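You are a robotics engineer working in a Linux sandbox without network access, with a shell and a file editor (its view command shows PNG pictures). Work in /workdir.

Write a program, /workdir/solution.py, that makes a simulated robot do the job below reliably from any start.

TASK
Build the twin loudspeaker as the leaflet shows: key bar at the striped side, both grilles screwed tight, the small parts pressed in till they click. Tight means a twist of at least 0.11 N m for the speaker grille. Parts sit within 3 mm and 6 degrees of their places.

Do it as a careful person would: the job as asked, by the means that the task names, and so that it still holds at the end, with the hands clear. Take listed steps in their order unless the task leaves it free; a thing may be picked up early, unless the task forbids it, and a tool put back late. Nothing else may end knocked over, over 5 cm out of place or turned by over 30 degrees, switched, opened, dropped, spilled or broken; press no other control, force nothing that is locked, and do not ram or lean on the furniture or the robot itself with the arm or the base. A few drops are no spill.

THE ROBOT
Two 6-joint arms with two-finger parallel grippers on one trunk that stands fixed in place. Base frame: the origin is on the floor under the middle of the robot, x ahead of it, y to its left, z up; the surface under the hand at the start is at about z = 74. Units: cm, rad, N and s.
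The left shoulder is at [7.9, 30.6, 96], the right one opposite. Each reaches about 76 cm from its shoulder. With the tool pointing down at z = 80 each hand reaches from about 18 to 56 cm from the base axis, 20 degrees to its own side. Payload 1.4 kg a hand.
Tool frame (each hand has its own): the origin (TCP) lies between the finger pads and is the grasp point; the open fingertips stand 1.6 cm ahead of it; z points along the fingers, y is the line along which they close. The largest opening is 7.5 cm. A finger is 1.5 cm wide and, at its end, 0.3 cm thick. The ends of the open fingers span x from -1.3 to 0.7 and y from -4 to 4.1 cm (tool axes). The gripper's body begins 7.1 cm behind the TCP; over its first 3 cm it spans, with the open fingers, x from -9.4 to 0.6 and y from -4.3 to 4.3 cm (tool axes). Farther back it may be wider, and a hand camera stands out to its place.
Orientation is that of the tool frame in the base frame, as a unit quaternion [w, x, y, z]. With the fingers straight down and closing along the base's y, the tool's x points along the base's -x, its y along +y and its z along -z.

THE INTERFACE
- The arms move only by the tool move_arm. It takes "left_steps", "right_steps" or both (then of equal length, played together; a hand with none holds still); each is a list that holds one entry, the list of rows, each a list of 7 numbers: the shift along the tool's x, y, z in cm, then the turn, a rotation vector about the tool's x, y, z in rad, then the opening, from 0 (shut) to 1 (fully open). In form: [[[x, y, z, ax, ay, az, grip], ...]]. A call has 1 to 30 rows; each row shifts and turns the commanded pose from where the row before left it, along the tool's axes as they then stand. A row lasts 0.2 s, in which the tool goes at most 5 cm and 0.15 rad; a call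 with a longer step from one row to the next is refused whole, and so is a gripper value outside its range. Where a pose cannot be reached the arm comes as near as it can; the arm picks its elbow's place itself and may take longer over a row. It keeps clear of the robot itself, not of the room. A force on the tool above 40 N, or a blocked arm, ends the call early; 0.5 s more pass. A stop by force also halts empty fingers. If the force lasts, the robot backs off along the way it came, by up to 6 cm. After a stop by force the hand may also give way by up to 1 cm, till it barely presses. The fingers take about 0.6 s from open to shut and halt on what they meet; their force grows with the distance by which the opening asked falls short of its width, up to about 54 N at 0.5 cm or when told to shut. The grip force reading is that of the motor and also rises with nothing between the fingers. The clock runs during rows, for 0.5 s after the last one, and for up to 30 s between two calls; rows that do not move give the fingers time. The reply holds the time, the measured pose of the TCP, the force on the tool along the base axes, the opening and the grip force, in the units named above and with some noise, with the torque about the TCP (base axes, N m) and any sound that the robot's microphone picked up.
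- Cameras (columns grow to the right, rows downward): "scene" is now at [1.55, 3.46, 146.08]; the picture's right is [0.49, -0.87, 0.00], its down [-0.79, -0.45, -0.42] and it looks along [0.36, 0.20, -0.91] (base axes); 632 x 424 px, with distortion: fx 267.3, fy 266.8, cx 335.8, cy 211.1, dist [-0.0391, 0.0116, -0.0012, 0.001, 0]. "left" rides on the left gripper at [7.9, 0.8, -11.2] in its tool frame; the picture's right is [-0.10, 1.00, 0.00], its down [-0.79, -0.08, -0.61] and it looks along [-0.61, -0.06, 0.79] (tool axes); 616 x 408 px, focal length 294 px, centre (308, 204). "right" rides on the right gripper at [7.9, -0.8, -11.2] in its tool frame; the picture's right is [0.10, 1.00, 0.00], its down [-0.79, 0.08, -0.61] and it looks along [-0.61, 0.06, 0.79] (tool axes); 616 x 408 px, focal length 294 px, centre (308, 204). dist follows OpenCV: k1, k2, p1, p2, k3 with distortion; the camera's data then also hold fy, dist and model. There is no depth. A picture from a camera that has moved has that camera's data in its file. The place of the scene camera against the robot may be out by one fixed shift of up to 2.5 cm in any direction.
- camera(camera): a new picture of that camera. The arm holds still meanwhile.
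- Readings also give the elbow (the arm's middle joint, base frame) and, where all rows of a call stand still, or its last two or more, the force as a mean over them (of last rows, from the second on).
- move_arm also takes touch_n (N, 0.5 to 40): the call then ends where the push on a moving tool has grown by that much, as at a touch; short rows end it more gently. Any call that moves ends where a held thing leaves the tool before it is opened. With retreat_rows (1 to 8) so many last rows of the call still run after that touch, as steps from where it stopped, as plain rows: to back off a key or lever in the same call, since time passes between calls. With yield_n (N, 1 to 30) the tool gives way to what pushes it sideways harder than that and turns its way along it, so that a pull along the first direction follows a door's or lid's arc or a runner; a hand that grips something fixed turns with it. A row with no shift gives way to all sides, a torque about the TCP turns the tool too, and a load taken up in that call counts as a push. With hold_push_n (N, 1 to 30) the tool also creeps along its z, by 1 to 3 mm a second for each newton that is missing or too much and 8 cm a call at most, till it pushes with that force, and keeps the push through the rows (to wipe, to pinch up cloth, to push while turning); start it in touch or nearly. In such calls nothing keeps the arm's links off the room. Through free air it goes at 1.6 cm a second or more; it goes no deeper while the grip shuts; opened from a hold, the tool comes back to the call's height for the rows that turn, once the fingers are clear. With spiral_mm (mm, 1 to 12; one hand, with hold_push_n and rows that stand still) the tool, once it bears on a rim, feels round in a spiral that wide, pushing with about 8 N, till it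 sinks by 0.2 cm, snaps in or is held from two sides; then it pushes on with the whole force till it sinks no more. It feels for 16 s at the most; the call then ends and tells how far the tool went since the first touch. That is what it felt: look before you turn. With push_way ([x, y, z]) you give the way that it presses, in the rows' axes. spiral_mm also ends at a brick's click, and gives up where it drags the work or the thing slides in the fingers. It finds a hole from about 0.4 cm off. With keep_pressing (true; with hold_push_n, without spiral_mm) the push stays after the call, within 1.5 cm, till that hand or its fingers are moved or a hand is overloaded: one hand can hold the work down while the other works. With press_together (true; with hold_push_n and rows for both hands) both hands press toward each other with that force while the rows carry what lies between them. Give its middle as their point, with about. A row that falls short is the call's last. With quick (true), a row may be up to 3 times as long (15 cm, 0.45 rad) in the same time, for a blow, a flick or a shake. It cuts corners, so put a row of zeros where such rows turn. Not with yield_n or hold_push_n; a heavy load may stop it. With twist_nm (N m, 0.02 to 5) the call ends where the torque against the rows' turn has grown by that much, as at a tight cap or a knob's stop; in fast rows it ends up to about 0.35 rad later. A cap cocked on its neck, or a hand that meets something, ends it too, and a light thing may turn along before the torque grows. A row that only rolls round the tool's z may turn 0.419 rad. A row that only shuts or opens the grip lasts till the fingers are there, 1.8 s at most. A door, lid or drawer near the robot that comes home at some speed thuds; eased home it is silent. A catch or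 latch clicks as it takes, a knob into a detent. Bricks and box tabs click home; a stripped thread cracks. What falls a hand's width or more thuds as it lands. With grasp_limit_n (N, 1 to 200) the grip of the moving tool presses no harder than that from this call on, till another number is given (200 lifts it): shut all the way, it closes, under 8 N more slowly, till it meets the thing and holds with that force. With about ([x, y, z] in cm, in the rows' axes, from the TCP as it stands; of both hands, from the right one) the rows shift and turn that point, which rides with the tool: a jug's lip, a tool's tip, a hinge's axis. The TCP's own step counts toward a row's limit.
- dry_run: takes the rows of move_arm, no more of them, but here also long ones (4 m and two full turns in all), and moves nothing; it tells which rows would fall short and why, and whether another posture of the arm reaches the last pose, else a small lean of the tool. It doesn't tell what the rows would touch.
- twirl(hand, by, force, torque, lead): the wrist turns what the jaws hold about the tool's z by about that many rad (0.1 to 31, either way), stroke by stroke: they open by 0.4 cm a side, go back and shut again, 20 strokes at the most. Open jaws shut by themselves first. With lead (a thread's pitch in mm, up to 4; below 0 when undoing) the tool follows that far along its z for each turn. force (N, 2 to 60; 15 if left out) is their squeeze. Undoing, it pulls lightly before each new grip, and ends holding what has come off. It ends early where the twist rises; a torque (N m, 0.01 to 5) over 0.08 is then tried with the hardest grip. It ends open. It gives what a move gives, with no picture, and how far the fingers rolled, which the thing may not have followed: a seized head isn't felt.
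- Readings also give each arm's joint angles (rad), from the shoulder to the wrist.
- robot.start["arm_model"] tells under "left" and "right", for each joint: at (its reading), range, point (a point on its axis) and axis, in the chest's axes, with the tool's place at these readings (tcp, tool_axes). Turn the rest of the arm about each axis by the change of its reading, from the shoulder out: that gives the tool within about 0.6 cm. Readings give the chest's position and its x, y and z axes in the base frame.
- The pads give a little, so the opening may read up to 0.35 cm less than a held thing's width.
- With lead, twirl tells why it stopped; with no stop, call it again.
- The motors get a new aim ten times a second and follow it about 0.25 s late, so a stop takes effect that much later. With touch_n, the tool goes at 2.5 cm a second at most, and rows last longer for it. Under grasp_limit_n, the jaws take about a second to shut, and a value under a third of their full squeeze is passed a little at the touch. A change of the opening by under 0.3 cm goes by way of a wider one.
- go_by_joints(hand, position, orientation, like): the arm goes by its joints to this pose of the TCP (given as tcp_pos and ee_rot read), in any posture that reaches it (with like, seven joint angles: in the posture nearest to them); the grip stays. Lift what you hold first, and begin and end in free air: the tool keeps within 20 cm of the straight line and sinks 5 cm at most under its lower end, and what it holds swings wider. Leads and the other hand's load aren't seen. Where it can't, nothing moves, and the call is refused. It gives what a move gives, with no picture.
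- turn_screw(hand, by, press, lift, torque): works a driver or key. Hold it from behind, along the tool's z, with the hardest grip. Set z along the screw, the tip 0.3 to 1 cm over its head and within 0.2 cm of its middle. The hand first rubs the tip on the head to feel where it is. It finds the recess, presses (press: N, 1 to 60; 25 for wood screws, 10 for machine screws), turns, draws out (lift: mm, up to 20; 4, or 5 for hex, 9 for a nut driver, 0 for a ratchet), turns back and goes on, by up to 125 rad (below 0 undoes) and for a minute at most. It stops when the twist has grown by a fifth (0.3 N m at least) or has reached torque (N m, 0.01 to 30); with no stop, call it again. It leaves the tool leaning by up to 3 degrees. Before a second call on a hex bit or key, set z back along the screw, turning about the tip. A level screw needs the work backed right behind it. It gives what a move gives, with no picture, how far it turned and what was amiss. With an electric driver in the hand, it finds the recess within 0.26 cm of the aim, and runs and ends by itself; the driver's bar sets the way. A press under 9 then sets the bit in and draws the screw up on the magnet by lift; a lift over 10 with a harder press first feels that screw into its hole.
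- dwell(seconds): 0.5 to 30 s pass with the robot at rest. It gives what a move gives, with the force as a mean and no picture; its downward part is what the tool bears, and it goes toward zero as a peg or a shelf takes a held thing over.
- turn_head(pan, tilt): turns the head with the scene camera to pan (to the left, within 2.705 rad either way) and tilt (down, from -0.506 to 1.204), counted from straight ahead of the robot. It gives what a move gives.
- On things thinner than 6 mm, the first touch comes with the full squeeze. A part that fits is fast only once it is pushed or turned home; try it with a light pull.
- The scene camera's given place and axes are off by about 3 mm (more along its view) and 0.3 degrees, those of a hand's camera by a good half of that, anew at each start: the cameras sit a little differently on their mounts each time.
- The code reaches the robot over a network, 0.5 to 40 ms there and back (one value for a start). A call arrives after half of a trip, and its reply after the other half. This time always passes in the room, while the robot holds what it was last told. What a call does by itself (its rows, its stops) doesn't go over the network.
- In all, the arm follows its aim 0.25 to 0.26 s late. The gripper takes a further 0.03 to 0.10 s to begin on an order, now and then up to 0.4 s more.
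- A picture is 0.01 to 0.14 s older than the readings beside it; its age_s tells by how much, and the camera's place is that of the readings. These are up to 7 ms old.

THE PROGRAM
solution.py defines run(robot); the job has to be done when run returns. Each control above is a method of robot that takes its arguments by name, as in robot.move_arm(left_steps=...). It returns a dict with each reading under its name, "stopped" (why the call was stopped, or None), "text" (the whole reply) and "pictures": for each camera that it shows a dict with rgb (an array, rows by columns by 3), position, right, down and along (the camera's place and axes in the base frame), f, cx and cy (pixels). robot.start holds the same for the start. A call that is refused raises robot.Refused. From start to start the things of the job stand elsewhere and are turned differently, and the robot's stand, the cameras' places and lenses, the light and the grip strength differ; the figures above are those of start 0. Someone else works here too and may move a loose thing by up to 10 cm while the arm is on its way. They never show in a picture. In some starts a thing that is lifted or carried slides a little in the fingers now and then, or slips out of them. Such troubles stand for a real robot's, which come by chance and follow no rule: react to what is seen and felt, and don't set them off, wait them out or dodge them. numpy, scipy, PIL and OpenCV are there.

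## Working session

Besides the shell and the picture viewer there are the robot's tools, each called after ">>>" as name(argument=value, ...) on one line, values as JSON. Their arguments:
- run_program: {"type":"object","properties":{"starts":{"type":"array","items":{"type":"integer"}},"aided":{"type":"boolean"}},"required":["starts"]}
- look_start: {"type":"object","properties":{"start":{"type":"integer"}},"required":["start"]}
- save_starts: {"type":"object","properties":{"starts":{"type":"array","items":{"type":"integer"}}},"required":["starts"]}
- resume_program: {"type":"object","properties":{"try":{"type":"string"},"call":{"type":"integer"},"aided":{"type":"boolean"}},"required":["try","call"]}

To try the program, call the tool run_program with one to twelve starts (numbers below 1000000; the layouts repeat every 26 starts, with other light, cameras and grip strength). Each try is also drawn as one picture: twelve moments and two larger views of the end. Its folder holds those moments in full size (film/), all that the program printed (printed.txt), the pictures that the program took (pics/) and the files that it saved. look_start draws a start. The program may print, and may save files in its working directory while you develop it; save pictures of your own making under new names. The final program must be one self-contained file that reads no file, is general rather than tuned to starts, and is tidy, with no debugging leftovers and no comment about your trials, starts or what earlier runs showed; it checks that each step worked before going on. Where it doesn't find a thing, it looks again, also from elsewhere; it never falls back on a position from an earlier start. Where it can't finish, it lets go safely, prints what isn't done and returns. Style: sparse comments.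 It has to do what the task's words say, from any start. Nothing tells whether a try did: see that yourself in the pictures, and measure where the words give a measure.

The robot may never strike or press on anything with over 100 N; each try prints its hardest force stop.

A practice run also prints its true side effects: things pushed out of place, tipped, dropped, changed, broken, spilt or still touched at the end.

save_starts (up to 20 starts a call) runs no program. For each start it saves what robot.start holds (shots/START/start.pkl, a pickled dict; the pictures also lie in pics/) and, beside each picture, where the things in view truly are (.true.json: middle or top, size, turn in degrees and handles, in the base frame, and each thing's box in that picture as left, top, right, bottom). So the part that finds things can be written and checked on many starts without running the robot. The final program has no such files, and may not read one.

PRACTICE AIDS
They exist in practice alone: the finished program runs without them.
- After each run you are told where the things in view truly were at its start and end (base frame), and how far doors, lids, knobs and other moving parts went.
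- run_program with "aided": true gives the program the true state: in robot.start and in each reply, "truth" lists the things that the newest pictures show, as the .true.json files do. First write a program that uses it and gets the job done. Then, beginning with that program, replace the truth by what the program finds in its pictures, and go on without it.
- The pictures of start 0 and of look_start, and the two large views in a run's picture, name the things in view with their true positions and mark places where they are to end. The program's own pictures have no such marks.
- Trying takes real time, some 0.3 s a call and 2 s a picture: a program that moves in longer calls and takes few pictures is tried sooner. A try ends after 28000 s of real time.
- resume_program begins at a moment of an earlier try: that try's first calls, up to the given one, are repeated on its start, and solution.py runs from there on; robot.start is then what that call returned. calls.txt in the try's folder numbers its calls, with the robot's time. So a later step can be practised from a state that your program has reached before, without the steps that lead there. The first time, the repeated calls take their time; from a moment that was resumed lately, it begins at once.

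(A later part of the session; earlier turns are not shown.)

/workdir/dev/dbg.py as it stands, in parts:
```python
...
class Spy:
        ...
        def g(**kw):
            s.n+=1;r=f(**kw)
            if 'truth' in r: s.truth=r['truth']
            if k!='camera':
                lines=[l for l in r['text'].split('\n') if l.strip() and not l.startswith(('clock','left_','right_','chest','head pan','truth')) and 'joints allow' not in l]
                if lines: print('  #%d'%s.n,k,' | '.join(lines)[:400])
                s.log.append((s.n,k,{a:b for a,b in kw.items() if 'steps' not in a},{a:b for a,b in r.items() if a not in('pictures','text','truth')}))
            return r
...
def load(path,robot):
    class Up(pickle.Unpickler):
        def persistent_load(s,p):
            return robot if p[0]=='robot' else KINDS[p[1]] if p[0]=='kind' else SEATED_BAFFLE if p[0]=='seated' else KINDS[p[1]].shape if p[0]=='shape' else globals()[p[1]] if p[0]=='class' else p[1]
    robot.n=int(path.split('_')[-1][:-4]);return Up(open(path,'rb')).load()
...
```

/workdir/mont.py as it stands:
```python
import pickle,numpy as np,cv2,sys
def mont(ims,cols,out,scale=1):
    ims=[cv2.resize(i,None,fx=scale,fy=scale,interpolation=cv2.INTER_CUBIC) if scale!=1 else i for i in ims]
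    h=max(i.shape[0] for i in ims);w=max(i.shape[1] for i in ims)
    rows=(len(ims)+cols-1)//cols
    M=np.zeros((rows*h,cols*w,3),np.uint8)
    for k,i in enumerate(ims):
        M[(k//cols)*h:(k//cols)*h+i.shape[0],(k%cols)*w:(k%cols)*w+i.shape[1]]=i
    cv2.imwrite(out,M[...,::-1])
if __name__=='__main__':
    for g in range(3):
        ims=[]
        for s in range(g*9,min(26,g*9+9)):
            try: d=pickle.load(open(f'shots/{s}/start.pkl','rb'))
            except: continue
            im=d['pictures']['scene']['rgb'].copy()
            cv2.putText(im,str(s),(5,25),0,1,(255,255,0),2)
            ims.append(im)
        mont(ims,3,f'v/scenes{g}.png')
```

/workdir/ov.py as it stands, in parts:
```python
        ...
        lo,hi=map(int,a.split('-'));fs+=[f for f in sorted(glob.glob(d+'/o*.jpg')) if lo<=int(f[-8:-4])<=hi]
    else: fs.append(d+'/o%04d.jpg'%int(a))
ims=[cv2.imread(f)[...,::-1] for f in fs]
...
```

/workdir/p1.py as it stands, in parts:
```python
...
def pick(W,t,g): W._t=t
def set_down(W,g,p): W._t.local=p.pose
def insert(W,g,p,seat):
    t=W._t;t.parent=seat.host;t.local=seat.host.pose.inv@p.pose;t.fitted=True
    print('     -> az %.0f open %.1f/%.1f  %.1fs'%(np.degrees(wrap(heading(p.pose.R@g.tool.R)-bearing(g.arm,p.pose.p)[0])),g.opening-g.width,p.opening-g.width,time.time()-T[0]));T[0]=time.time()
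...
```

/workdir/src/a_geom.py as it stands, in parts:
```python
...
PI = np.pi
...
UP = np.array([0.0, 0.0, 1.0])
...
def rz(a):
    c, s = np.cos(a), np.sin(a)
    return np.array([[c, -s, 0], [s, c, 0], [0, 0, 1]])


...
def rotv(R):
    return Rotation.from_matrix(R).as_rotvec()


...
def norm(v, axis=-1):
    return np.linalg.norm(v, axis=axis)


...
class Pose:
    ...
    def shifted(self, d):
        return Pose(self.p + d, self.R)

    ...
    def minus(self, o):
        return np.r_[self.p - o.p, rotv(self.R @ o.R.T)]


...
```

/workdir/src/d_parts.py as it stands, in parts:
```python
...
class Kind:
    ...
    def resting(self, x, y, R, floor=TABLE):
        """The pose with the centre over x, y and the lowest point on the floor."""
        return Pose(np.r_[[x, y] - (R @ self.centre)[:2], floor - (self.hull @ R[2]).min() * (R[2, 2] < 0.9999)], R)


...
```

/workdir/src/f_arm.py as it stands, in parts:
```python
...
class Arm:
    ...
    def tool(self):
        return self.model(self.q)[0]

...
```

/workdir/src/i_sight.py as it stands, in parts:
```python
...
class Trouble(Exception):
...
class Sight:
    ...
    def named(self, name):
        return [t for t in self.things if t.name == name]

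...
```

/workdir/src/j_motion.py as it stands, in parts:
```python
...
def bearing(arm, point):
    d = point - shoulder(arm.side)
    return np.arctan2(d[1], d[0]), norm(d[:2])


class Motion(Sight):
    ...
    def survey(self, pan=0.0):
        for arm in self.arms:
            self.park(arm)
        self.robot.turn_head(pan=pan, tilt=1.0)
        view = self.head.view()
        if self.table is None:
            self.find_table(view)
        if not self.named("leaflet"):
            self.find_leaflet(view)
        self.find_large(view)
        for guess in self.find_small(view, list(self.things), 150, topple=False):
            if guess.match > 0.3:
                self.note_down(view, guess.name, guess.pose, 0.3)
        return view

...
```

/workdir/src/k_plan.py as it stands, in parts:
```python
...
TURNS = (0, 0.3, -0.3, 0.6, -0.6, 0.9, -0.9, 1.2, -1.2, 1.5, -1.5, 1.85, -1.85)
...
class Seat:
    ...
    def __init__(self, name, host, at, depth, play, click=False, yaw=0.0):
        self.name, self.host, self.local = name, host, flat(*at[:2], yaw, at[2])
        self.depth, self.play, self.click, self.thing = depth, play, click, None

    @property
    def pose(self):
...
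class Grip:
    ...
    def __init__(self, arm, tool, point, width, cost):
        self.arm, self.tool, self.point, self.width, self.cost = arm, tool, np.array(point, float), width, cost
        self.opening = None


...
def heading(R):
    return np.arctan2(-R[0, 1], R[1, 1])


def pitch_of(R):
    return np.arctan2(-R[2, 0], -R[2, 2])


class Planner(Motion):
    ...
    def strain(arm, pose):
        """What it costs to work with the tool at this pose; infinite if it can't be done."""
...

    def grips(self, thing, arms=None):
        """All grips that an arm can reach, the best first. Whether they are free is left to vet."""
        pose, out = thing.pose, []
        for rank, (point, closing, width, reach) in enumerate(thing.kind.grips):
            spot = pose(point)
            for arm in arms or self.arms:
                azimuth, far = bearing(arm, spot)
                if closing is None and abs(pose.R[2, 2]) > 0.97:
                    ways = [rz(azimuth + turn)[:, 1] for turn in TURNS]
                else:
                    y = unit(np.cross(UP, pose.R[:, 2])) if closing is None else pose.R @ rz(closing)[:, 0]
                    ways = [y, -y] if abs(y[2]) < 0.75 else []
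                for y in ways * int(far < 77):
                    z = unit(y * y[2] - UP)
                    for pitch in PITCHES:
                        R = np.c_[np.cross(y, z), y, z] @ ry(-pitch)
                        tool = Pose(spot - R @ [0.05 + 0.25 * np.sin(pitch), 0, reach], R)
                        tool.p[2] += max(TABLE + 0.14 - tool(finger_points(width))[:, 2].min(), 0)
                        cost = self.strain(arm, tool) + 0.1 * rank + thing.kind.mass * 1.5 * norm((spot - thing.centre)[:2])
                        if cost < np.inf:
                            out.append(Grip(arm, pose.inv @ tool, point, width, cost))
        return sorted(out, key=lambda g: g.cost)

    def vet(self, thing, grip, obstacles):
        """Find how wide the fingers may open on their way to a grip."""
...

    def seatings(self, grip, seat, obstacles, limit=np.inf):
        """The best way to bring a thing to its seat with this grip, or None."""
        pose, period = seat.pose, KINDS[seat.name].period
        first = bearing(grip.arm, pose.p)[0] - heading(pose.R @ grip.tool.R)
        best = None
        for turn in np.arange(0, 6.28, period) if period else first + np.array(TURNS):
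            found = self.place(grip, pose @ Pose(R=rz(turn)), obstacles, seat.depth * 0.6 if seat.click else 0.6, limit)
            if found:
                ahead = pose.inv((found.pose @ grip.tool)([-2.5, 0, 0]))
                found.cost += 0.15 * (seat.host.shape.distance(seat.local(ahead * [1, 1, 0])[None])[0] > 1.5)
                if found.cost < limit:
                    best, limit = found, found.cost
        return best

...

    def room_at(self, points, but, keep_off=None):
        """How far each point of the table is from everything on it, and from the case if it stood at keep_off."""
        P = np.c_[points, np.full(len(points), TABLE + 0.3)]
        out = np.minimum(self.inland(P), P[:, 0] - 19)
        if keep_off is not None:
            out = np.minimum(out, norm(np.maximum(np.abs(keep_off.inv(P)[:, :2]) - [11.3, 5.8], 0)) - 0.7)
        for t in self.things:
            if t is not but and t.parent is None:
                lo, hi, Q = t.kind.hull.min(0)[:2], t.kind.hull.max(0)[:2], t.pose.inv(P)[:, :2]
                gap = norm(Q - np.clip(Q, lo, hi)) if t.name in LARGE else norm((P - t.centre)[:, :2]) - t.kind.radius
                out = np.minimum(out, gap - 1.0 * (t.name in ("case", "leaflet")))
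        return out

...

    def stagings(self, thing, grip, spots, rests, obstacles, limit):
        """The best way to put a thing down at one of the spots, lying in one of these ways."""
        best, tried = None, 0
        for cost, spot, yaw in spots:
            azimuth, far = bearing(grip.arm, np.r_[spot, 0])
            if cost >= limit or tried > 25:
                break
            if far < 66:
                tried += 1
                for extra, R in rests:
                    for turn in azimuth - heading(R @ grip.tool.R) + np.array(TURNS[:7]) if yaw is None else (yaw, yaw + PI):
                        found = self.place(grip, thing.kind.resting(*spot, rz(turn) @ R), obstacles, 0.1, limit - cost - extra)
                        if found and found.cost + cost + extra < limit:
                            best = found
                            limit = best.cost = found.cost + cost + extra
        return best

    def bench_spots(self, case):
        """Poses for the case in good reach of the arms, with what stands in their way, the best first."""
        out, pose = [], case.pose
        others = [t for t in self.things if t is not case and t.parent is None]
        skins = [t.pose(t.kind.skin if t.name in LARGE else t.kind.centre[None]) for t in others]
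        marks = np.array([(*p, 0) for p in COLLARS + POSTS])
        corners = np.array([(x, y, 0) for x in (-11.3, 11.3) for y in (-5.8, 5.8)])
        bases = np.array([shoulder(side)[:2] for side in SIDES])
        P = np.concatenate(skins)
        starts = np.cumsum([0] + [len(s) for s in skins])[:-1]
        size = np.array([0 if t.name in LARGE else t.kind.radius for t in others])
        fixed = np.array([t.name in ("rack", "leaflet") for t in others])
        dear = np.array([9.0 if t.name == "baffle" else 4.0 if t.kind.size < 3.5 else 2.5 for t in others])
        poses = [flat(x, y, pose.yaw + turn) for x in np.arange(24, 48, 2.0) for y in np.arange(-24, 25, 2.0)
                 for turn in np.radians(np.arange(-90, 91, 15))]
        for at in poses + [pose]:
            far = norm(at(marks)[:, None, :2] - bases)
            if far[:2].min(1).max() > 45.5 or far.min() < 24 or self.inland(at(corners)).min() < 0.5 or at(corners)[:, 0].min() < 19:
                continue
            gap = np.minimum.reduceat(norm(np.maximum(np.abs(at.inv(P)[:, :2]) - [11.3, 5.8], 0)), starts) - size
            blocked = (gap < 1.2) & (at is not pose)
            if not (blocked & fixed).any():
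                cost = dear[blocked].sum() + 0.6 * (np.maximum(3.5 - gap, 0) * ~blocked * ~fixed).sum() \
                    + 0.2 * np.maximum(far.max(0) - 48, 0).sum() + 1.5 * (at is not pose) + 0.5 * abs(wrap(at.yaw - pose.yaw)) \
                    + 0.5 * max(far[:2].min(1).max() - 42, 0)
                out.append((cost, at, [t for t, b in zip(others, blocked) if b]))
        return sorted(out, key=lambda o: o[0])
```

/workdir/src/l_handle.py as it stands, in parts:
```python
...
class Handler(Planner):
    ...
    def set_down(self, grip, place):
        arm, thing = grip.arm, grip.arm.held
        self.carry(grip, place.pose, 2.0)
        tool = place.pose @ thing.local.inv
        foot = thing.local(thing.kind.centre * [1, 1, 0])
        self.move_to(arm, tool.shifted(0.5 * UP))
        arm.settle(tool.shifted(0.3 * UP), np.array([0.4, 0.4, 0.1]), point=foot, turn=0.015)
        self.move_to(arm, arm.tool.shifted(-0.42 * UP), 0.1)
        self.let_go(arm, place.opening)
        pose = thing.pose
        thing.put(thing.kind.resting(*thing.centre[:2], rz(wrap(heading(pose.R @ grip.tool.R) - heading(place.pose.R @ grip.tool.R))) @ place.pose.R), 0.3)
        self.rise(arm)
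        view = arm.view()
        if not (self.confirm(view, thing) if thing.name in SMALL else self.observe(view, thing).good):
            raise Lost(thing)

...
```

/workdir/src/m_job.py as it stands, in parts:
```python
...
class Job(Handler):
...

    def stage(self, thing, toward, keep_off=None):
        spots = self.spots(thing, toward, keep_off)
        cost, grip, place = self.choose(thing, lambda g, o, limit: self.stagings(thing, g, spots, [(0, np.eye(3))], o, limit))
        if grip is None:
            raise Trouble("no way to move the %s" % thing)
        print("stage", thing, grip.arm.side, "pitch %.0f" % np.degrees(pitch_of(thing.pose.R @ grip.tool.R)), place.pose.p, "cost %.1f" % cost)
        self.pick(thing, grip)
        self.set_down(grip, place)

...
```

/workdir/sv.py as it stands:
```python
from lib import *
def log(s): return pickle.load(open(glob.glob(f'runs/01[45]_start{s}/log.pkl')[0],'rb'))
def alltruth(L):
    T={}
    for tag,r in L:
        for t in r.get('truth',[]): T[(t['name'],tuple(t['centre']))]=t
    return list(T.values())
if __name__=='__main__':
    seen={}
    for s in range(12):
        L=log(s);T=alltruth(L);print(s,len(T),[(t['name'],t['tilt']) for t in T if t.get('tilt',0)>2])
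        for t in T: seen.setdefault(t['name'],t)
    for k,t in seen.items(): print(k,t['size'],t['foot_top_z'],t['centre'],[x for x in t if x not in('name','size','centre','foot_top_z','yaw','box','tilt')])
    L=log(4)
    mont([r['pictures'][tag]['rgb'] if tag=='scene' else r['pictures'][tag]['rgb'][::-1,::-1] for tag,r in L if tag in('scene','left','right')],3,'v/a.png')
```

View /workdir/v/a.png

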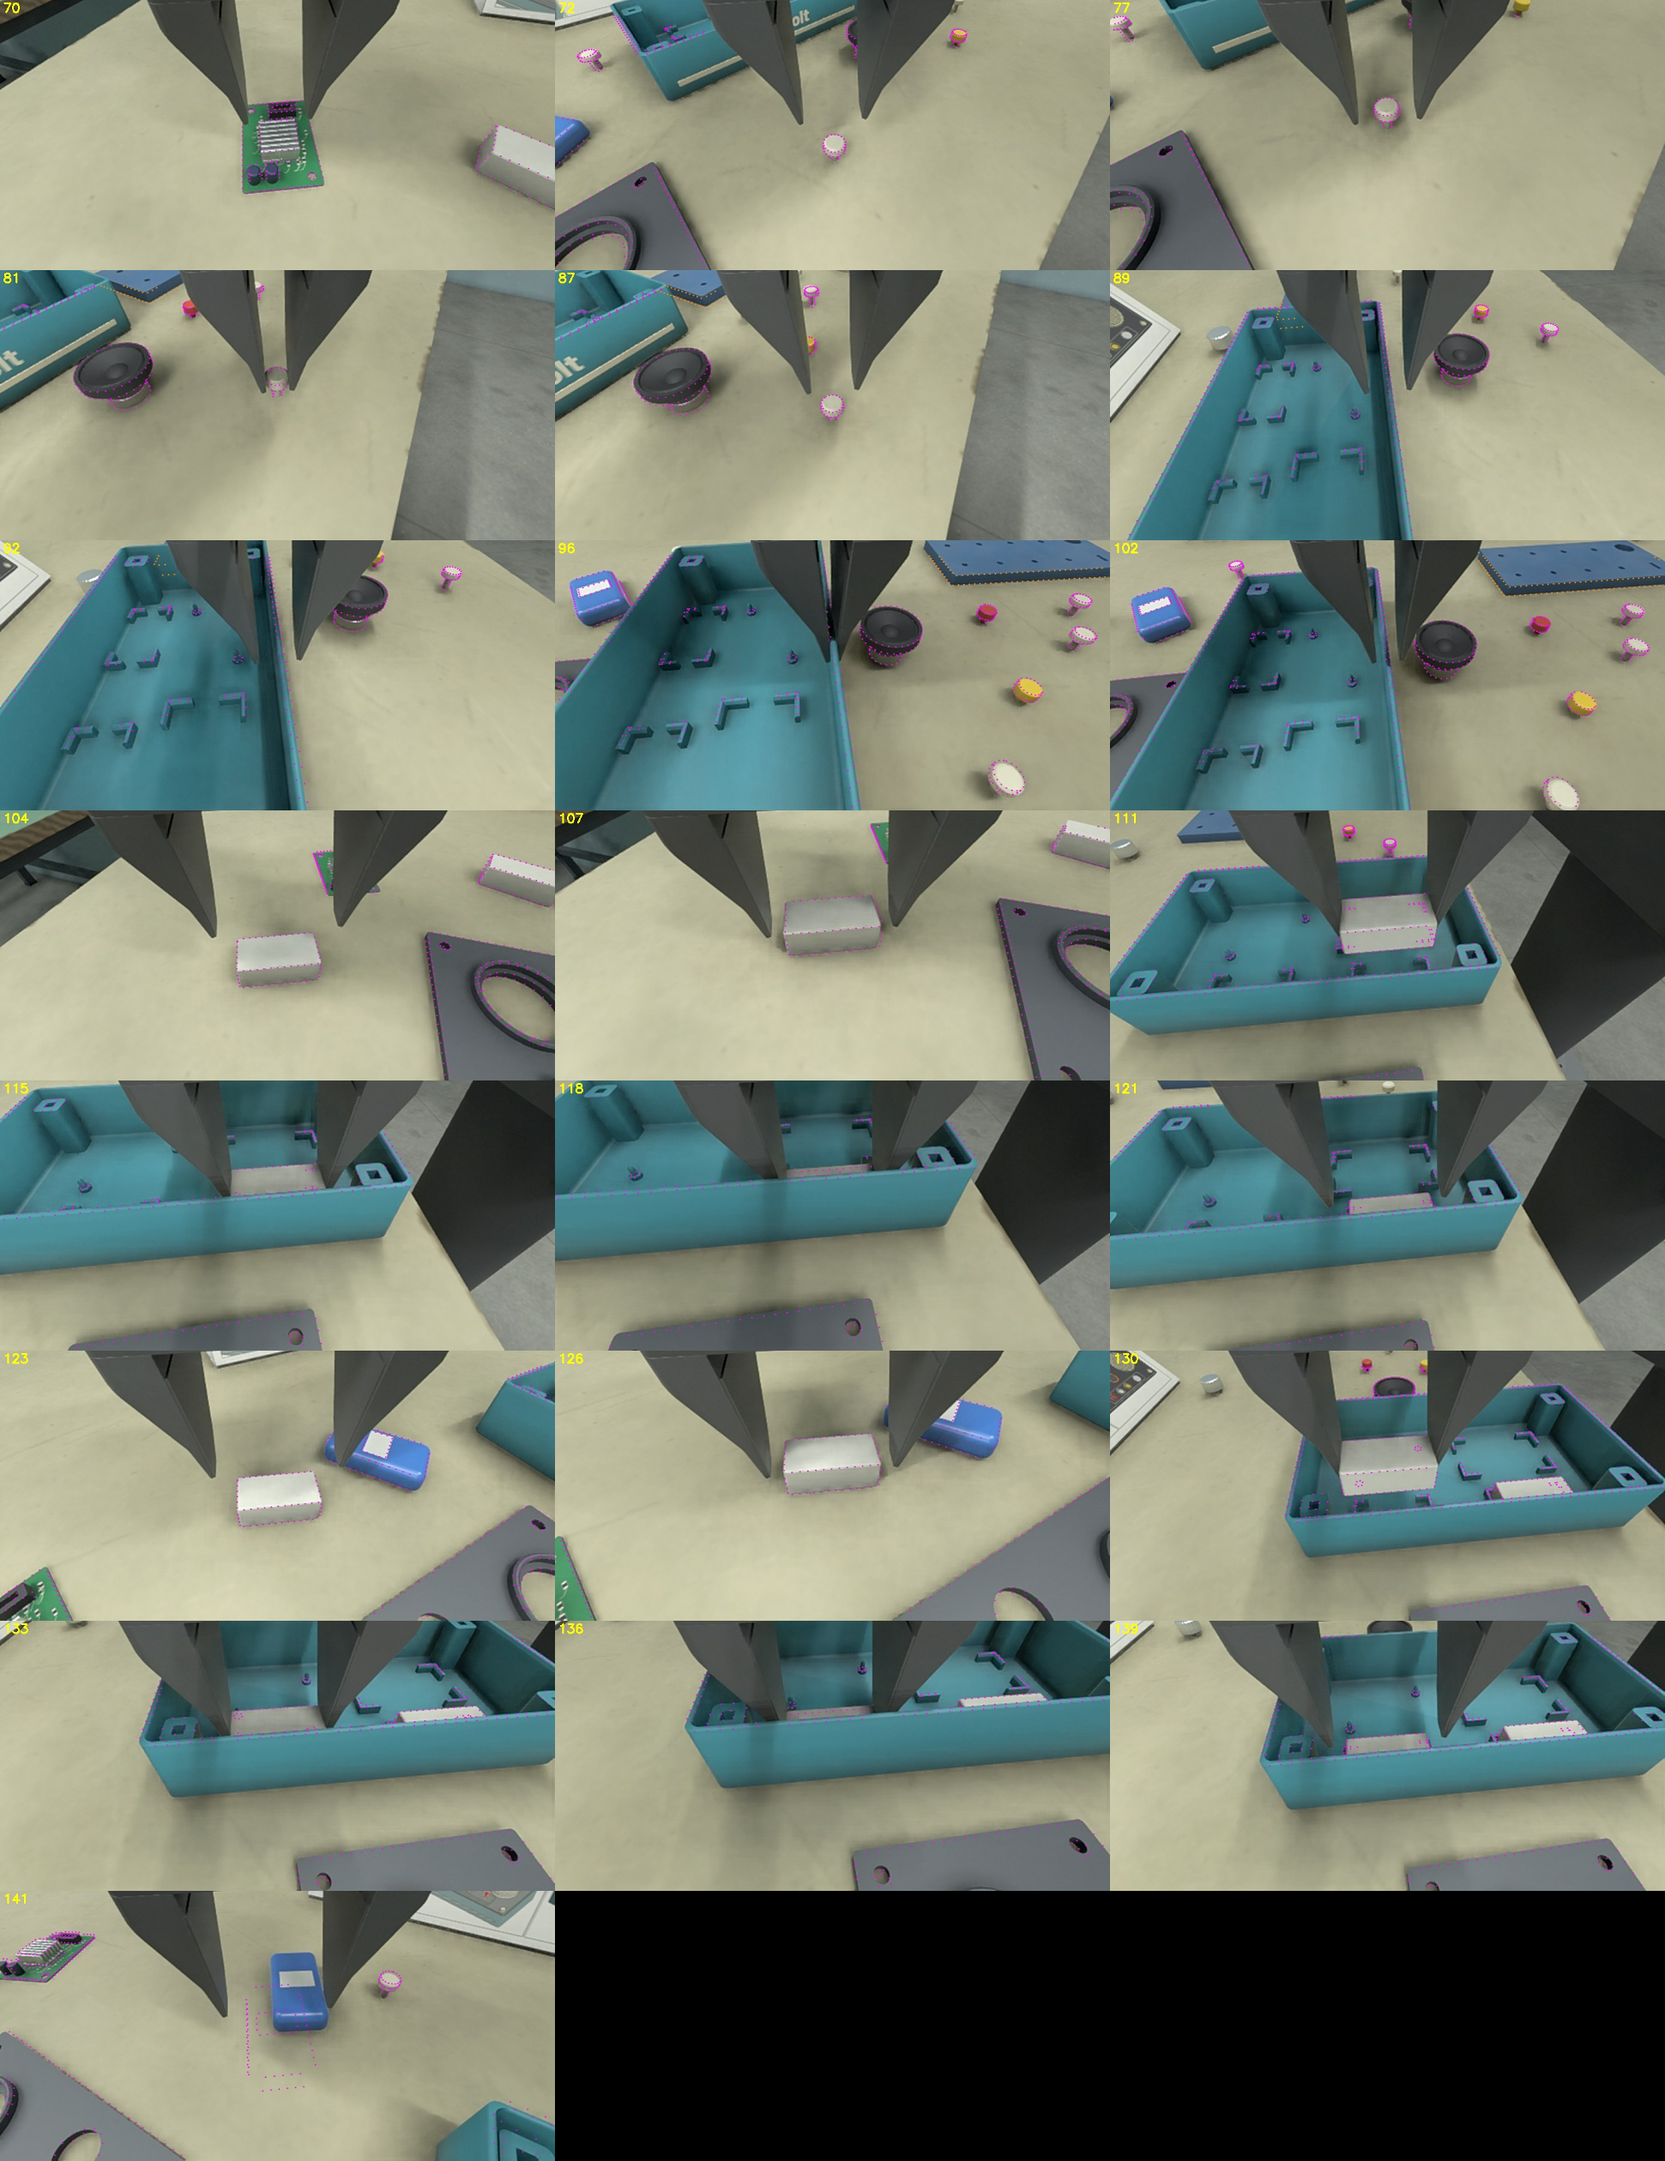

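>>> resume_program(try="017_start2", call=139)

```text
start 2: the program ran to its end; ended at 341 s after 108 calls; force stops 0; side effects: none; picture: runs/018_start2/film.png
truly, at the start (base frame, cm): speaker case middle [53.0, 5.0, 76.5], turned -90.0 degrees; battery pack middle [49.7, 24.8, 74.9], turned 36.0 degrees; amplifier board middle [41.2, 11.5, 74.7], turned 88.0 degrees; damping pad middle [49.3, 33.1, 75.0], turned -110.0 degrees; damping pad middle [35.6, 50.0, 75.0], turned 114.0 degrees; baffle plate middle [36.3, 29.5, 74.7], turned -88.0 degrees; speaker driver middle [32.8, -38.4, 75.5], turned 23.0 degrees; speaker driver middle [40.9, -0.9, 75.5], turned 115.0 degrees; radio module middle [45.7, -35.0, 74.7], turned -166.0 degrees; push rivet middle [57.1, 19.6, 75.0], turned 84.0 degrees; push rivet middle [39.9, -15.6, 75.0], turned -84.0 degrees; push rivet middle [34.4, 9.7, 75.0], turned -67.0 degrees; push rivet middle [44.0, -18.9, 75.0], turned 152.0 degrees; speaker grille middle [40.8, -26.9, 74.6], turned -134.0 degrees; speaker grille middle [45.0, -52.5, 74.6], turned -105.0 degrees; tweeter middle [61.1, -34.0, 75.1], turned 28.0 degrees
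truly, at the end (base frame, cm): speaker case middle [37.4, 9.3, 76.5], turned 0.0 degrees; battery pack middle [32.6, 8.0, 75.5], turned 0.0 degrees; amplifier board middle [45.6, 49.4, 74.7], turned -153.0 degrees; damping pad middle [42.5, 13.2, 75.6], turned 180.0 degrees; damping pad middle [32.5, 13.1, 75.6], turned 0.0 degrees; baffle plate middle [36.3, 29.5, 74.7], turned -88.0 degrees; speaker driver middle [32.8, -38.4, 75.5], turned 23.0 degrees; speaker driver middle [40.9, -0.9, 75.5], turned 115.0 degrees; radio module middle [30.2, -14.5, 74.6], turned -147.0 degrees; push rivet middle [39.9, -15.6, 75.0], turned -84.0 degrees; push rivet middle [31.0, -4.2, 75.0], turned -85.0 degrees; speaker grille middle [40.8, -26.9, 74.6], turned -134.0 degrees; tweeter middle [61.1, -34.0, 75.1], turned 28.0 degrees; bass tube middle [64.6, -44.7, 75.7], turned 121.0 degrees; red button middle [43.7, -10.3, 74.8], turned 41.0 degrees; yellow button middle [36.0, -8.9, 74.8], turned -78.0 degrees
fit battery at 48.6, 25.5 left pitch 10 cost 0.3 short 0.0
LOST battery at 48.6, 25.5
[battery at 56.4, 26.7]
fit battery at 56.4, 26.7 left pitch 10 cost 0.2 short 0.0
  grip miss [-0.1   0.42 -1.02]
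  width 3.67 of 3.7 21.5
   host match 0.65 of 335 3   held match 0.62 of 102 1 [0.46 0.01 2.38] [0.34 0.38 1.19]
   host match 0.64 of 317 5   held match 0.61 of 102 1 [0.44 0.01 2.39] [ 0.17 -0.12  0.89]
  miss [ 0.91  0.22 11.45] [ 0.19 -0.13  0.01] 168
   lowered [0.68 0.5  2.91] [ 0.26 -0.04  0.01] 169
   down [ 0.44  0.71 -0.04] [ 0.25 -0.05  0.02] 170
   host match 0.65 of 311 2   held match 0.59 of 97 0 [0.43 0.01 2.39] [ 0.13 -0.22  0.82]
   seen [0.53 0.58 0.18] [ 0.15 -0.23 -0.07] 171
   after match 0.65 of 349 match 0.59 of 137
   left [ 0.86  0.75 -0.85] [ 0.81  0.57 -0.18] 174
== state battery after call 174 real 125 s, cpu 3
stage amplifier at 45.8, 48.0 left pitch 10 [44.27 50.08 74.  ] cost 0.1
  grip miss [ 0.32 -0.13  0.17]
  width 2.16 of 2.2 20.9
   held match 0.65 of 191 1 [-0.35  0.    2.05] [   0.16    0.24 -152.32]
stage amplifier at 44.3, 50.1 left pitch 10 [44.27 50.08 74.  ] cost 0.1
  grip miss [1.08 0.61 0.27]
  width 2.13 of 2.2 20.5
   held match 0.66 of 192 3 [-0.22 -0.01  1.94] [   1.22    0.14 -151.9 ]
stage amplifier at 43.9, 50.0 left pitch 10 [44.27 50.08 74.  ] cost 0.1
  grip miss [ 1.04 -0.13  0.06]
  width 2.14 of 2.2 22.2
   held match 0.65 of 186 5 [-0.65 -0.    2.  ] [   1.25    0.3  -152.07]
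== state amplifier after call 223 real 175 s, cpu 5
stage radio at 45.2, -34.6 right pitch 10 [ 30. -14.  74.] cost 1.9
  grip miss [-0.03  0.04  0.16]
  width 2.08 of 2.24 20.8
   held match 0.68 of 122 2 [0.31 0.   2.41] [ 0.69 -2.22 34.05]
LOST radio at 30.0, -13.8
[]
Traceback (most recent call last):
  File "solution.py", line 2261, in run
    fit2(W,seat);save(W,seat.name)
    ~~~~^^^^^^^^
  File "solution.py", line 2251, in fit2
    try: return W.fit(seat)
                ~~~~~^^^^^^
  File "solution.py", line 2174, in fit
    cost, grip, place, thing = min(plans, key=lambda p: p[0])
                               ~~~^^^^^^^^^^^^^^^^^^^^^^^^^^^
ValueError: min() iterable argument is empty
```

```bash
cd /workdir; cat > zo.py <<'E'
# zoomed crops around the fingertips: zo.py run n n ...
import sys,glob,cv2,numpy as np,pickle
from mont import mont
d=glob.glob('runs/'+sys.argv[1])[0];ns=[]
for a in sys.argv[2:]:
    if '-' in a:
        lo,hi=map(int,a.split('-'));ns+=[n for n in sorted(int(f[-8:-4]) for f in glob.glob(d+'/o*.jpg')) if lo<=n<=hi]
    else: ns.append(int(a))
ims=[]
for n in ns:
    raw=cv2.imdecode(pickle.load(open(d+'/v%04d.pkl'%n,'rb'))['rgb'],1)[:300][::-1,::-1]
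    raw=(255*(raw/255.)**.75).astype(np.uint8);o=cv2.imread(d+'/o%04d.jpg'%n)[...,::-1]
    a=cv2.resize(raw[70:200,243:373],None,fx=2.4,fy=2.4,interpolation=cv2.INTER_CUBIC);b=cv2.resize(o[105:300,364:559],None,fx=1.6,fy=1.6,interpolation=cv2.INTER_CUBIC)
    im=np.vstack([a,b]);cv2.putText(im,str(n),(5,20),0,.7,(255,255,0),2);ims.append(im)
mont(ims,6 if len(ims)>6 else len(ims),'v/a.png')
E
python zo.py 018_start2 224-250; sed -n 224,247p runs/018_start2/calls.txt | tr '\n' ';'
```

```text
224 308.3 s move_arm;225 312.2 s move_arm;226 312.2 s camera;227 313.4 s move_arm;228 314.1 s move_arm;229 314.2 s camera;230 316.9 s move_arm;231 318.1 s move_arm;232 321.1 s move_arm;233 321.1 s camera;234 322.1 s move_arm;235 323.1 s move_arm;236 324.4 s move_arm;237 325.5 s move_arm;238 325.5 s camera;239 327.0 s move_arm;240 327.0 s camera;241 328.4 s move_arm;242 328.5 s camera;243 332.4 s move_arm;244 332.4 s camera;245 339.4 s move_arm;246 340.7 s move_arm;247 340.7 s camera;
```

View /workdir/v/a.png

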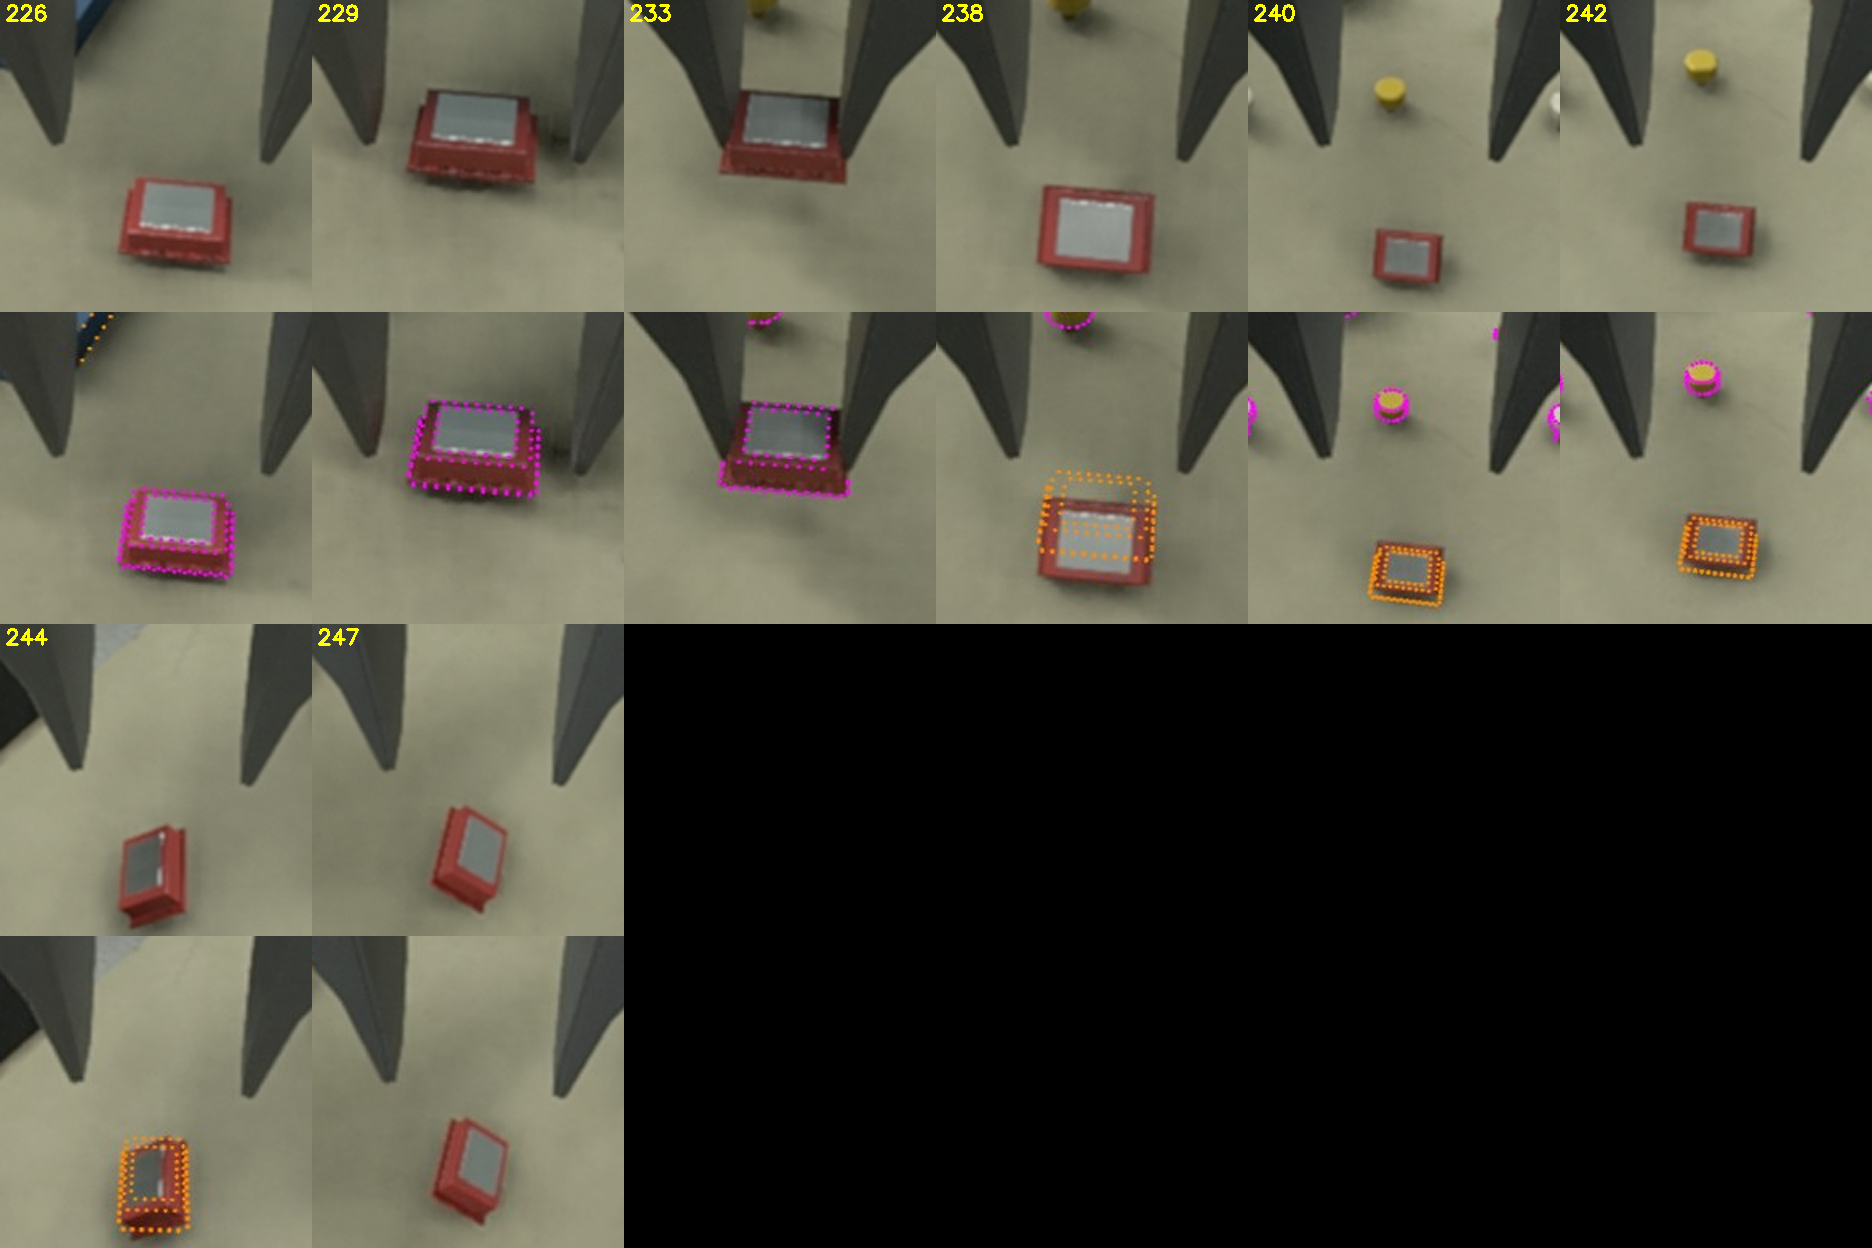

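```bash
cd /workdir; python - <<'E'
p='/workdir/src/k_plan.py';s=open(p).read()
a=s.index("    def seatings(self");b=s.index("    def room_at")
s=s[:a]+'''    def placing(self, grip, kind, pose, obstacles, short=0.1, limit=np.inf):
        """The best place among those that the thing's symmetry makes alike, or None."""
        y = grip.tool.R[:, 1]
        if kind.period:
            turns = np.arange(0, 6.28, kind.period)
        elif abs(pose.R[2, 2]) > 0.97:
            turns = (bearing(grip.arm, pose.p)[0] - heading(pose.R @ grip.tool.R) + np.array(TURNS)) * np.sign(pose.R[2, 2])
        else:
            turns = np.arctan2(pose.R[2, 1], pose.R[2, 0]) - np.arctan2(y[1], y[0]) + np.array([PI / 2, -PI / 2])
        best = None
        for turn in turns:
            found = self.place(grip, pose @ Pose(R=rz(turn)), obstacles, short, limit)
            if found and found.cost < limit:
                best, limit = found, found.cost
        return best

    def offers(self, thing, obstacles):
        """The free grips, about the best first, without those that a round thing makes alike."""
        given = []
        for grip in self.grips(thing):
            key = grip.arm, round(pitch_of(thing.pose.R @ grip.tool.R), 2)
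            if given.count(key) < 3 and self.vet(thing, grip, obstacles):
                if not thing.kind.period and abs(thing.pose.R[2, 2]) > 0.97:
                    given += [key] * (3 if grip.cost < grip.strain + 0.1 else 1)
                yield grip

    def choose(self, thing, pose, short=0.1, offers=None, obstacles=None):
        """The cheapest way to bring a thing to a pose in one move: cost, grip and place."""
        obstacles, best = obstacles or self.obstacles(thing), (np.inf, None, None)
        for grip in offers or self.offers(thing, obstacles):
            if grip.strain > best[0]:
                break
            cost = grip.cost + 0.2 * (grip.arm not in self.unparked)
            place = self.placing(grip, thing.kind, pose, obstacles, short, best[0] - cost)
            if place:
                best = cost + place.cost, grip, place
        return best

'''+s[b:]
a=s.index("    def stagings(self");b=s.index("    def bench_spots")
s=s[:a]+'''    def staging(self, thing, seat=None, keep_off=None):
        """The cheapest way to put a thing down elsewhere, from where it goes well to its seat: cost, grip and place."""
        kind, here, obstacles = thing.kind, thing.local, self.obstacles(thing)
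        offers = list(self.offers(thing, obstacles))
        toward = [min(self.arms, key=lambda a: bearing(a, seat.pose.p)[1])] if seat else self.arms
        spots, options = [], []
        for cost, spot, yaw in self.spots(thing, toward, keep_off) + self.spots(thing, self.arms, keep_off):
            reached = any(bearing(arm, np.r_[spot, 0])[1] < 60 for arm in {g.arm for g in offers})
            if reached and len(spots) < 6 and all(norm(spot - p) > 9 or yaw != y for _, p, y in spots):
                spots.append((cost, spot, yaw))
        for cost, spot, yaw in spots * bool(offers):
            for R in kind.rests[:1] if here.tilt < 0.1 else kind.rests:
                level = abs(R[2, 2]) > 0.999
                for turn in np.arange(0, kind.period + 0.01 if level else 6.28, PI / 6) if yaw is None else (yaw, yaw + PI):
                    pose = kind.resting(*spot, rz(turn) @ R)
                    first, grip, place = self.choose(thing, pose, 0.1, offers, obstacles)
                    if grip and (norm(pose.p - here.p) > 5 or norm(place.pose.minus(here)[3:]) > 0.4):
                        options.append((first + cost, grip, place))
        best = np.inf, None, None
        for cost, grip, place in sorted(options, key=lambda o: o[0])[:40]:
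            if cost + 0.5 < best[0]:
                thing.local = place.pose
                onward = self.choose(thing, seat.pose, seat.short)[0] if seat else np.inf
                thing.local = here
                best = min(best, (cost + min(onward, 7 * bool(seat) + 2 * place.pose.tilt), grip, place), key=lambda o: o[0])
        return best

'''+s[b:]
s=s.replace("        self.opening = None\n","        self.strain, self.opening = cost, None\n")
s=s.replace("        self.depth, self.play, self.click, self.thing = depth, play, click, None\n","        self.depth, self.play, self.click, self.thing = depth, play, click, None\n        self.short = 0.6 * depth if click else 0.6\n")
s=s.replace('''        cost = self.strain(arm, tool)
        if cost >= limit or abs(pitch_of(tool.R) - 0.2) > 0.8:
            return None
''','''        if limit <= 0 or abs(pitch_of(tool.R) - 0.2) > 0.8 or abs(tool.R[2, 1]) > 0.75:
            return None
        cost = self.strain(arm, tool) + 2 * abs(tool.R[2, 1])
''')
s=s.replace("    def grips(self, thing, arms=None):","    def grips(self, thing):").replace("            for arm in arms or self.arms:\n                azimuth, far","            for arm in self.arms:\n                azimuth, far")
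open(p,'w').write(s)
p='/workdir/src/m_job.py';s=open(p).read()
a=s.index("    def stage(self")
s=s[:a]+'''    def shift(self, thing, grip, place):
        if grip is None:
            raise Trouble("no way to move the %s" % thing)
        print("shift", thing, grip.arm.side, "pitch %.0f" % np.degrees(pitch_of(thing.pose.R @ grip.tool.R)), place.pose.p, "tilt %.0f" % np.degrees(place.pose.tilt))
        self.pick(thing, grip)
        self.set_down(grip, place)

    def bring_case(self):
        case = self.named("case")[0]
        for cost, pose, blocking in self.bench_spots(case)[:40]:
            if norm(pose.p - case.pose.p) < 0.01:
                return
            if self.choose(case, pose, obstacles=self.obstacles(case, *blocking))[1]:
                print("case to", pose.p, np.degrees(pose.yaw), blocking, "cost %.1f" % cost)
                for thing in blocking:
                    self.shift(thing, *self.staging(thing, None, pose)[1:])
                return self.shift(case, *self.choose(case, pose)[1:])
        raise Trouble("no place for the case")

    def fit(self, seat):
        for moves in range(4):
            loose = [t for t in self.named(seat.name) if not t.fitted]
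            cost, grip, place, thing = min([(*self.choose(t, seat.pose, seat.short), t) for t in loose], key=lambda p: p[0])
            if cost > 5 + moves:
                detour = min([(*self.staging(t, seat), t) for t in loose], key=lambda p: p[0])
                if detour[0] + 1.5 < cost or grip is None:
                    self.shift(detour[3], *detour[1:3])
                    continue
            print("fit", thing, grip.arm.side, "pitch %.0f" % np.degrees(pitch_of(thing.pose.R @ grip.tool.R)), "cost %.1f short %.1f" % (cost, place.short))
            self.pick(thing, grip)
            return self.insert(grip, place, seat)
        raise Trouble("no way to fit the " + seat.name)
'''
open(p,'w').write(s)
p='/workdir/src/l_handle.py';s=open(p).read()
s=s.replace("arm.tool.shifted(-0.42 * UP), 0.1)","arm.tool.shifted((tool(foot)[2] - arm.tool(foot)[2] - 0.22) * UP), 0.1)\n        print('  set down', (arm.tool(foot) - tool(foot)) * 10, np.degrees(rotv(thing.pose.R @ place.pose.R.T)))")
open(p,'w').write(s)
E
timeout 580 python p1.py 3 1 | cut -c1-130 | paste - - | cut -c1-200
```

```text
===== 3 [case at 58.6, 8.6] -139.74978137241277	case to [40. 16. 74.] 175.25021862758726 [rivet at 43.7, 8.2] cost 10.5
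shift rivet at 43.7, 8.2 left pitch 10 [32. -2. 74.] tilt 0	shift case at 58.6, 8.6 left pitch 18 [40. 16. 74.] tilt 0
1.5s	fit pad at 60.9, 39.1 left pitch 26 cost 1.0 short 0.0
     -> az -70 open 1.8/1.0  0.2s	fit pad at 58.3, 44.8 left pitch -11 cost 2.3 short 0.0
     -> az 116 open 1.8/1.0  0.1s	fit battery at 56.6, 30.5 left pitch 10 cost 0.2 short 0.0
     -> az 14 open 1.8/1.0  0.0s	TROUBLE amplifier no way to move the amplifier at 70.3, 32.9
shift radio at 32.4, -13.1 right pitch 10 [ 32. -10.  74.] tilt 0	fit radio at 32.0, -10.0 left pitch 46 cost 3.7 short 0.0
     -> az -27 open 1.8/0.5  12.8s	fit baffle at 42.7, 35.9 left pitch 10 cost 1.3 short 0.0
     -> az 18 open 1.8/0.5  0.2s	fit rivet at 32.0, -2.0 left pitch 10 cost 0.5 short 0.4
     -> az 17 open 1.8/1.0  1.1s	fit rivet at 49.9, -9.4 left pitch 26 cost 1.4 short 0.4
     -> az 0 open 1.8/1.0  0.7s	fit rivet at 40.4, -23.0 right pitch 10 cost 0.4 short 0.4
     -> az 0 open 1.8/1.0  0.5s	fit rivet at 66.3, -35.4 right pitch 33 cost 1.6 short 0.5
     -> az 0 open 1.8/1.0  0.2s	fit driver at 41.9, -2.0 left pitch 10 cost 0.4 short 0.3
     -> az 0 open 1.8/1.0  0.5s	fit driver at 41.9, -31.7 right pitch 18 cost 0.7 short 0.4
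     -> az 0 open 1.8/1.0  0.2s	fit grille at 49.4, -35.8 right pitch 33 cost 1.2 short 0.0
     -> az 0 open 1.6/1.0  0.3s	fit grille at 71.3, -24.9 right pitch 40 cost 2.5 short 0.0
     -> az 0 open 1.6/1.0  0.1s	fit tube at 69.3, -10.4 right pitch 46 cost 2.9 short 0.3
     -> az 0 open 1.8/1.0  0.1s	fit tweeter at 56.8, -34.6 right pitch 18 cost 0.7 short 0.2
     -> az 0 open 1.8/1.0  0.1s	fit knob at 49.5, -26.5 right pitch 26 cost 1.0 short 0.0
     -> az 0 open 1.8/1.0  0.2s	fit yellow at 44.1, -11.6 left pitch 26 cost 0.8 short 0.2
     -> az 0 open 1.8/1.0  0.2s	fit white at 45.4, -22.8 right pitch 33 cost 1.8 short 0.2
     -> az 0 open 1.8/1.0  0.2s	fit red at 34.8, 5.8 left pitch 10 cost 0.2 short 0.1
     -> az 0 open 1.8/1.0  0.3s	===== 1 [case at 63.1, -4.6] -92.74107640413646
case to [36. 14. 74.] -92.74107640413646 [baffle at 43.7, 15.5] cost 13.8	shift baffle at 43.7, 15.5 left pitch 10 [35.47 40.   74.  ] tilt 0
shift case at 63.1, -4.6 right pitch 33 [36. 14. 74.] tilt 0	3.8s
fit pad at 54.6, 31.9 left pitch 26 cost 1.0 short 0.0	     -> az 15 open 1.8/1.0  0.2s
shift pad at 65.9, 39.1 left pitch 33 [52. 28. 74.] tilt 0	fit pad at 52.0, 28.0 left pitch 26 cost 1.1 short 0.0
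     -> az 30 open 1.8/1.0  2.4s	fit battery at 60.2, 13.3 left pitch 26 cost 1.0 short 0.0
     -> az -72 open 1.8/1.0  0.0s	shift amplifier at 48.5, 41.5 left pitch 10 [50.05 38.28 74.  ] tilt 0
fit amplifier at 50.0, 38.0 left pitch 10 cost 0.5 short 0.0	     -> az -57 open 1.8/1.0  0.7s
fit radio at 33.7, -9.6 right pitch 10 cost 0.2 short 0.0	     -> az 32 open 1.8/1.0  0.1s
fit baffle at 36.0, 40.0 left pitch 10 cost 1.4 short 0.0	     -> az -65 open 1.8/0.5  0.1s
fit rivet at 46.7, -9.3 left pitch 26 cost 1.1 short 0.4	     -> az 0 open 1.8/1.0  0.6s
fit rivet at 40.2, -34.8 right pitch 33 cost 1.6 short 0.5	     -> az 0 open 1.8/1.0  0.5s
fit rivet at 38.2, -30.0 right pitch 10 cost 0.4 short 0.4	     -> az 0 open 1.8/1.0  0.4s
fit rivet at 64.8, -46.0 right pitch 33 cost 1.8 short 0.5	     -> az 17 open 1.8/1.0  0.1s
fit driver at 45.2, -14.6 left pitch 26 cost 1.5 short 0.4	     -> az 0 open 1.8/1.0  0.4s
fit driver at 72.7, -45.7 right pitch 52 cost 3.7 short 0.4	     -> az 0 open 1.8/1.0  0.1s
fit grille at 34.8, -47.2 right pitch 33 cost 1.2 short 0.0	     -> az 0 open 1.6/1.0  0.3s
fit grille at 47.7, -42.1 right pitch 10 cost 0.0 short 0.0	     -> az 0 open 1.6/1.0  0.1s
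fit tube at 37.3, -24.5 right pitch 18 cost 0.6 short 0.2	     -> az -17 open 1.8/1.0  0.2s
fit tweeter at 50.6, -24.1 right pitch 26 cost 0.9 short 0.3	     -> az 0 open 1.8/1.0  0.2s
fit knob at 67.7, -39.8 right pitch 33 cost 1.7 short 0.0	     -> az 0 open 1.8/1.0  0.1s
fit yellow at 58.3, -55.1 right pitch 26 cost 0.9 short 0.2	     -> az 0 open 1.8/1.0  0.1s
fit white at 39.4, -3.2 left pitch 10 cost 0.2 short 0.1	     -> az 0 open 1.8/1.0  0.2s
fit red at 44.1, -0.9 left pitch 10 cost 0.2 short 0.1	     -> az 0 open 1.8/1.0  0.2s
```

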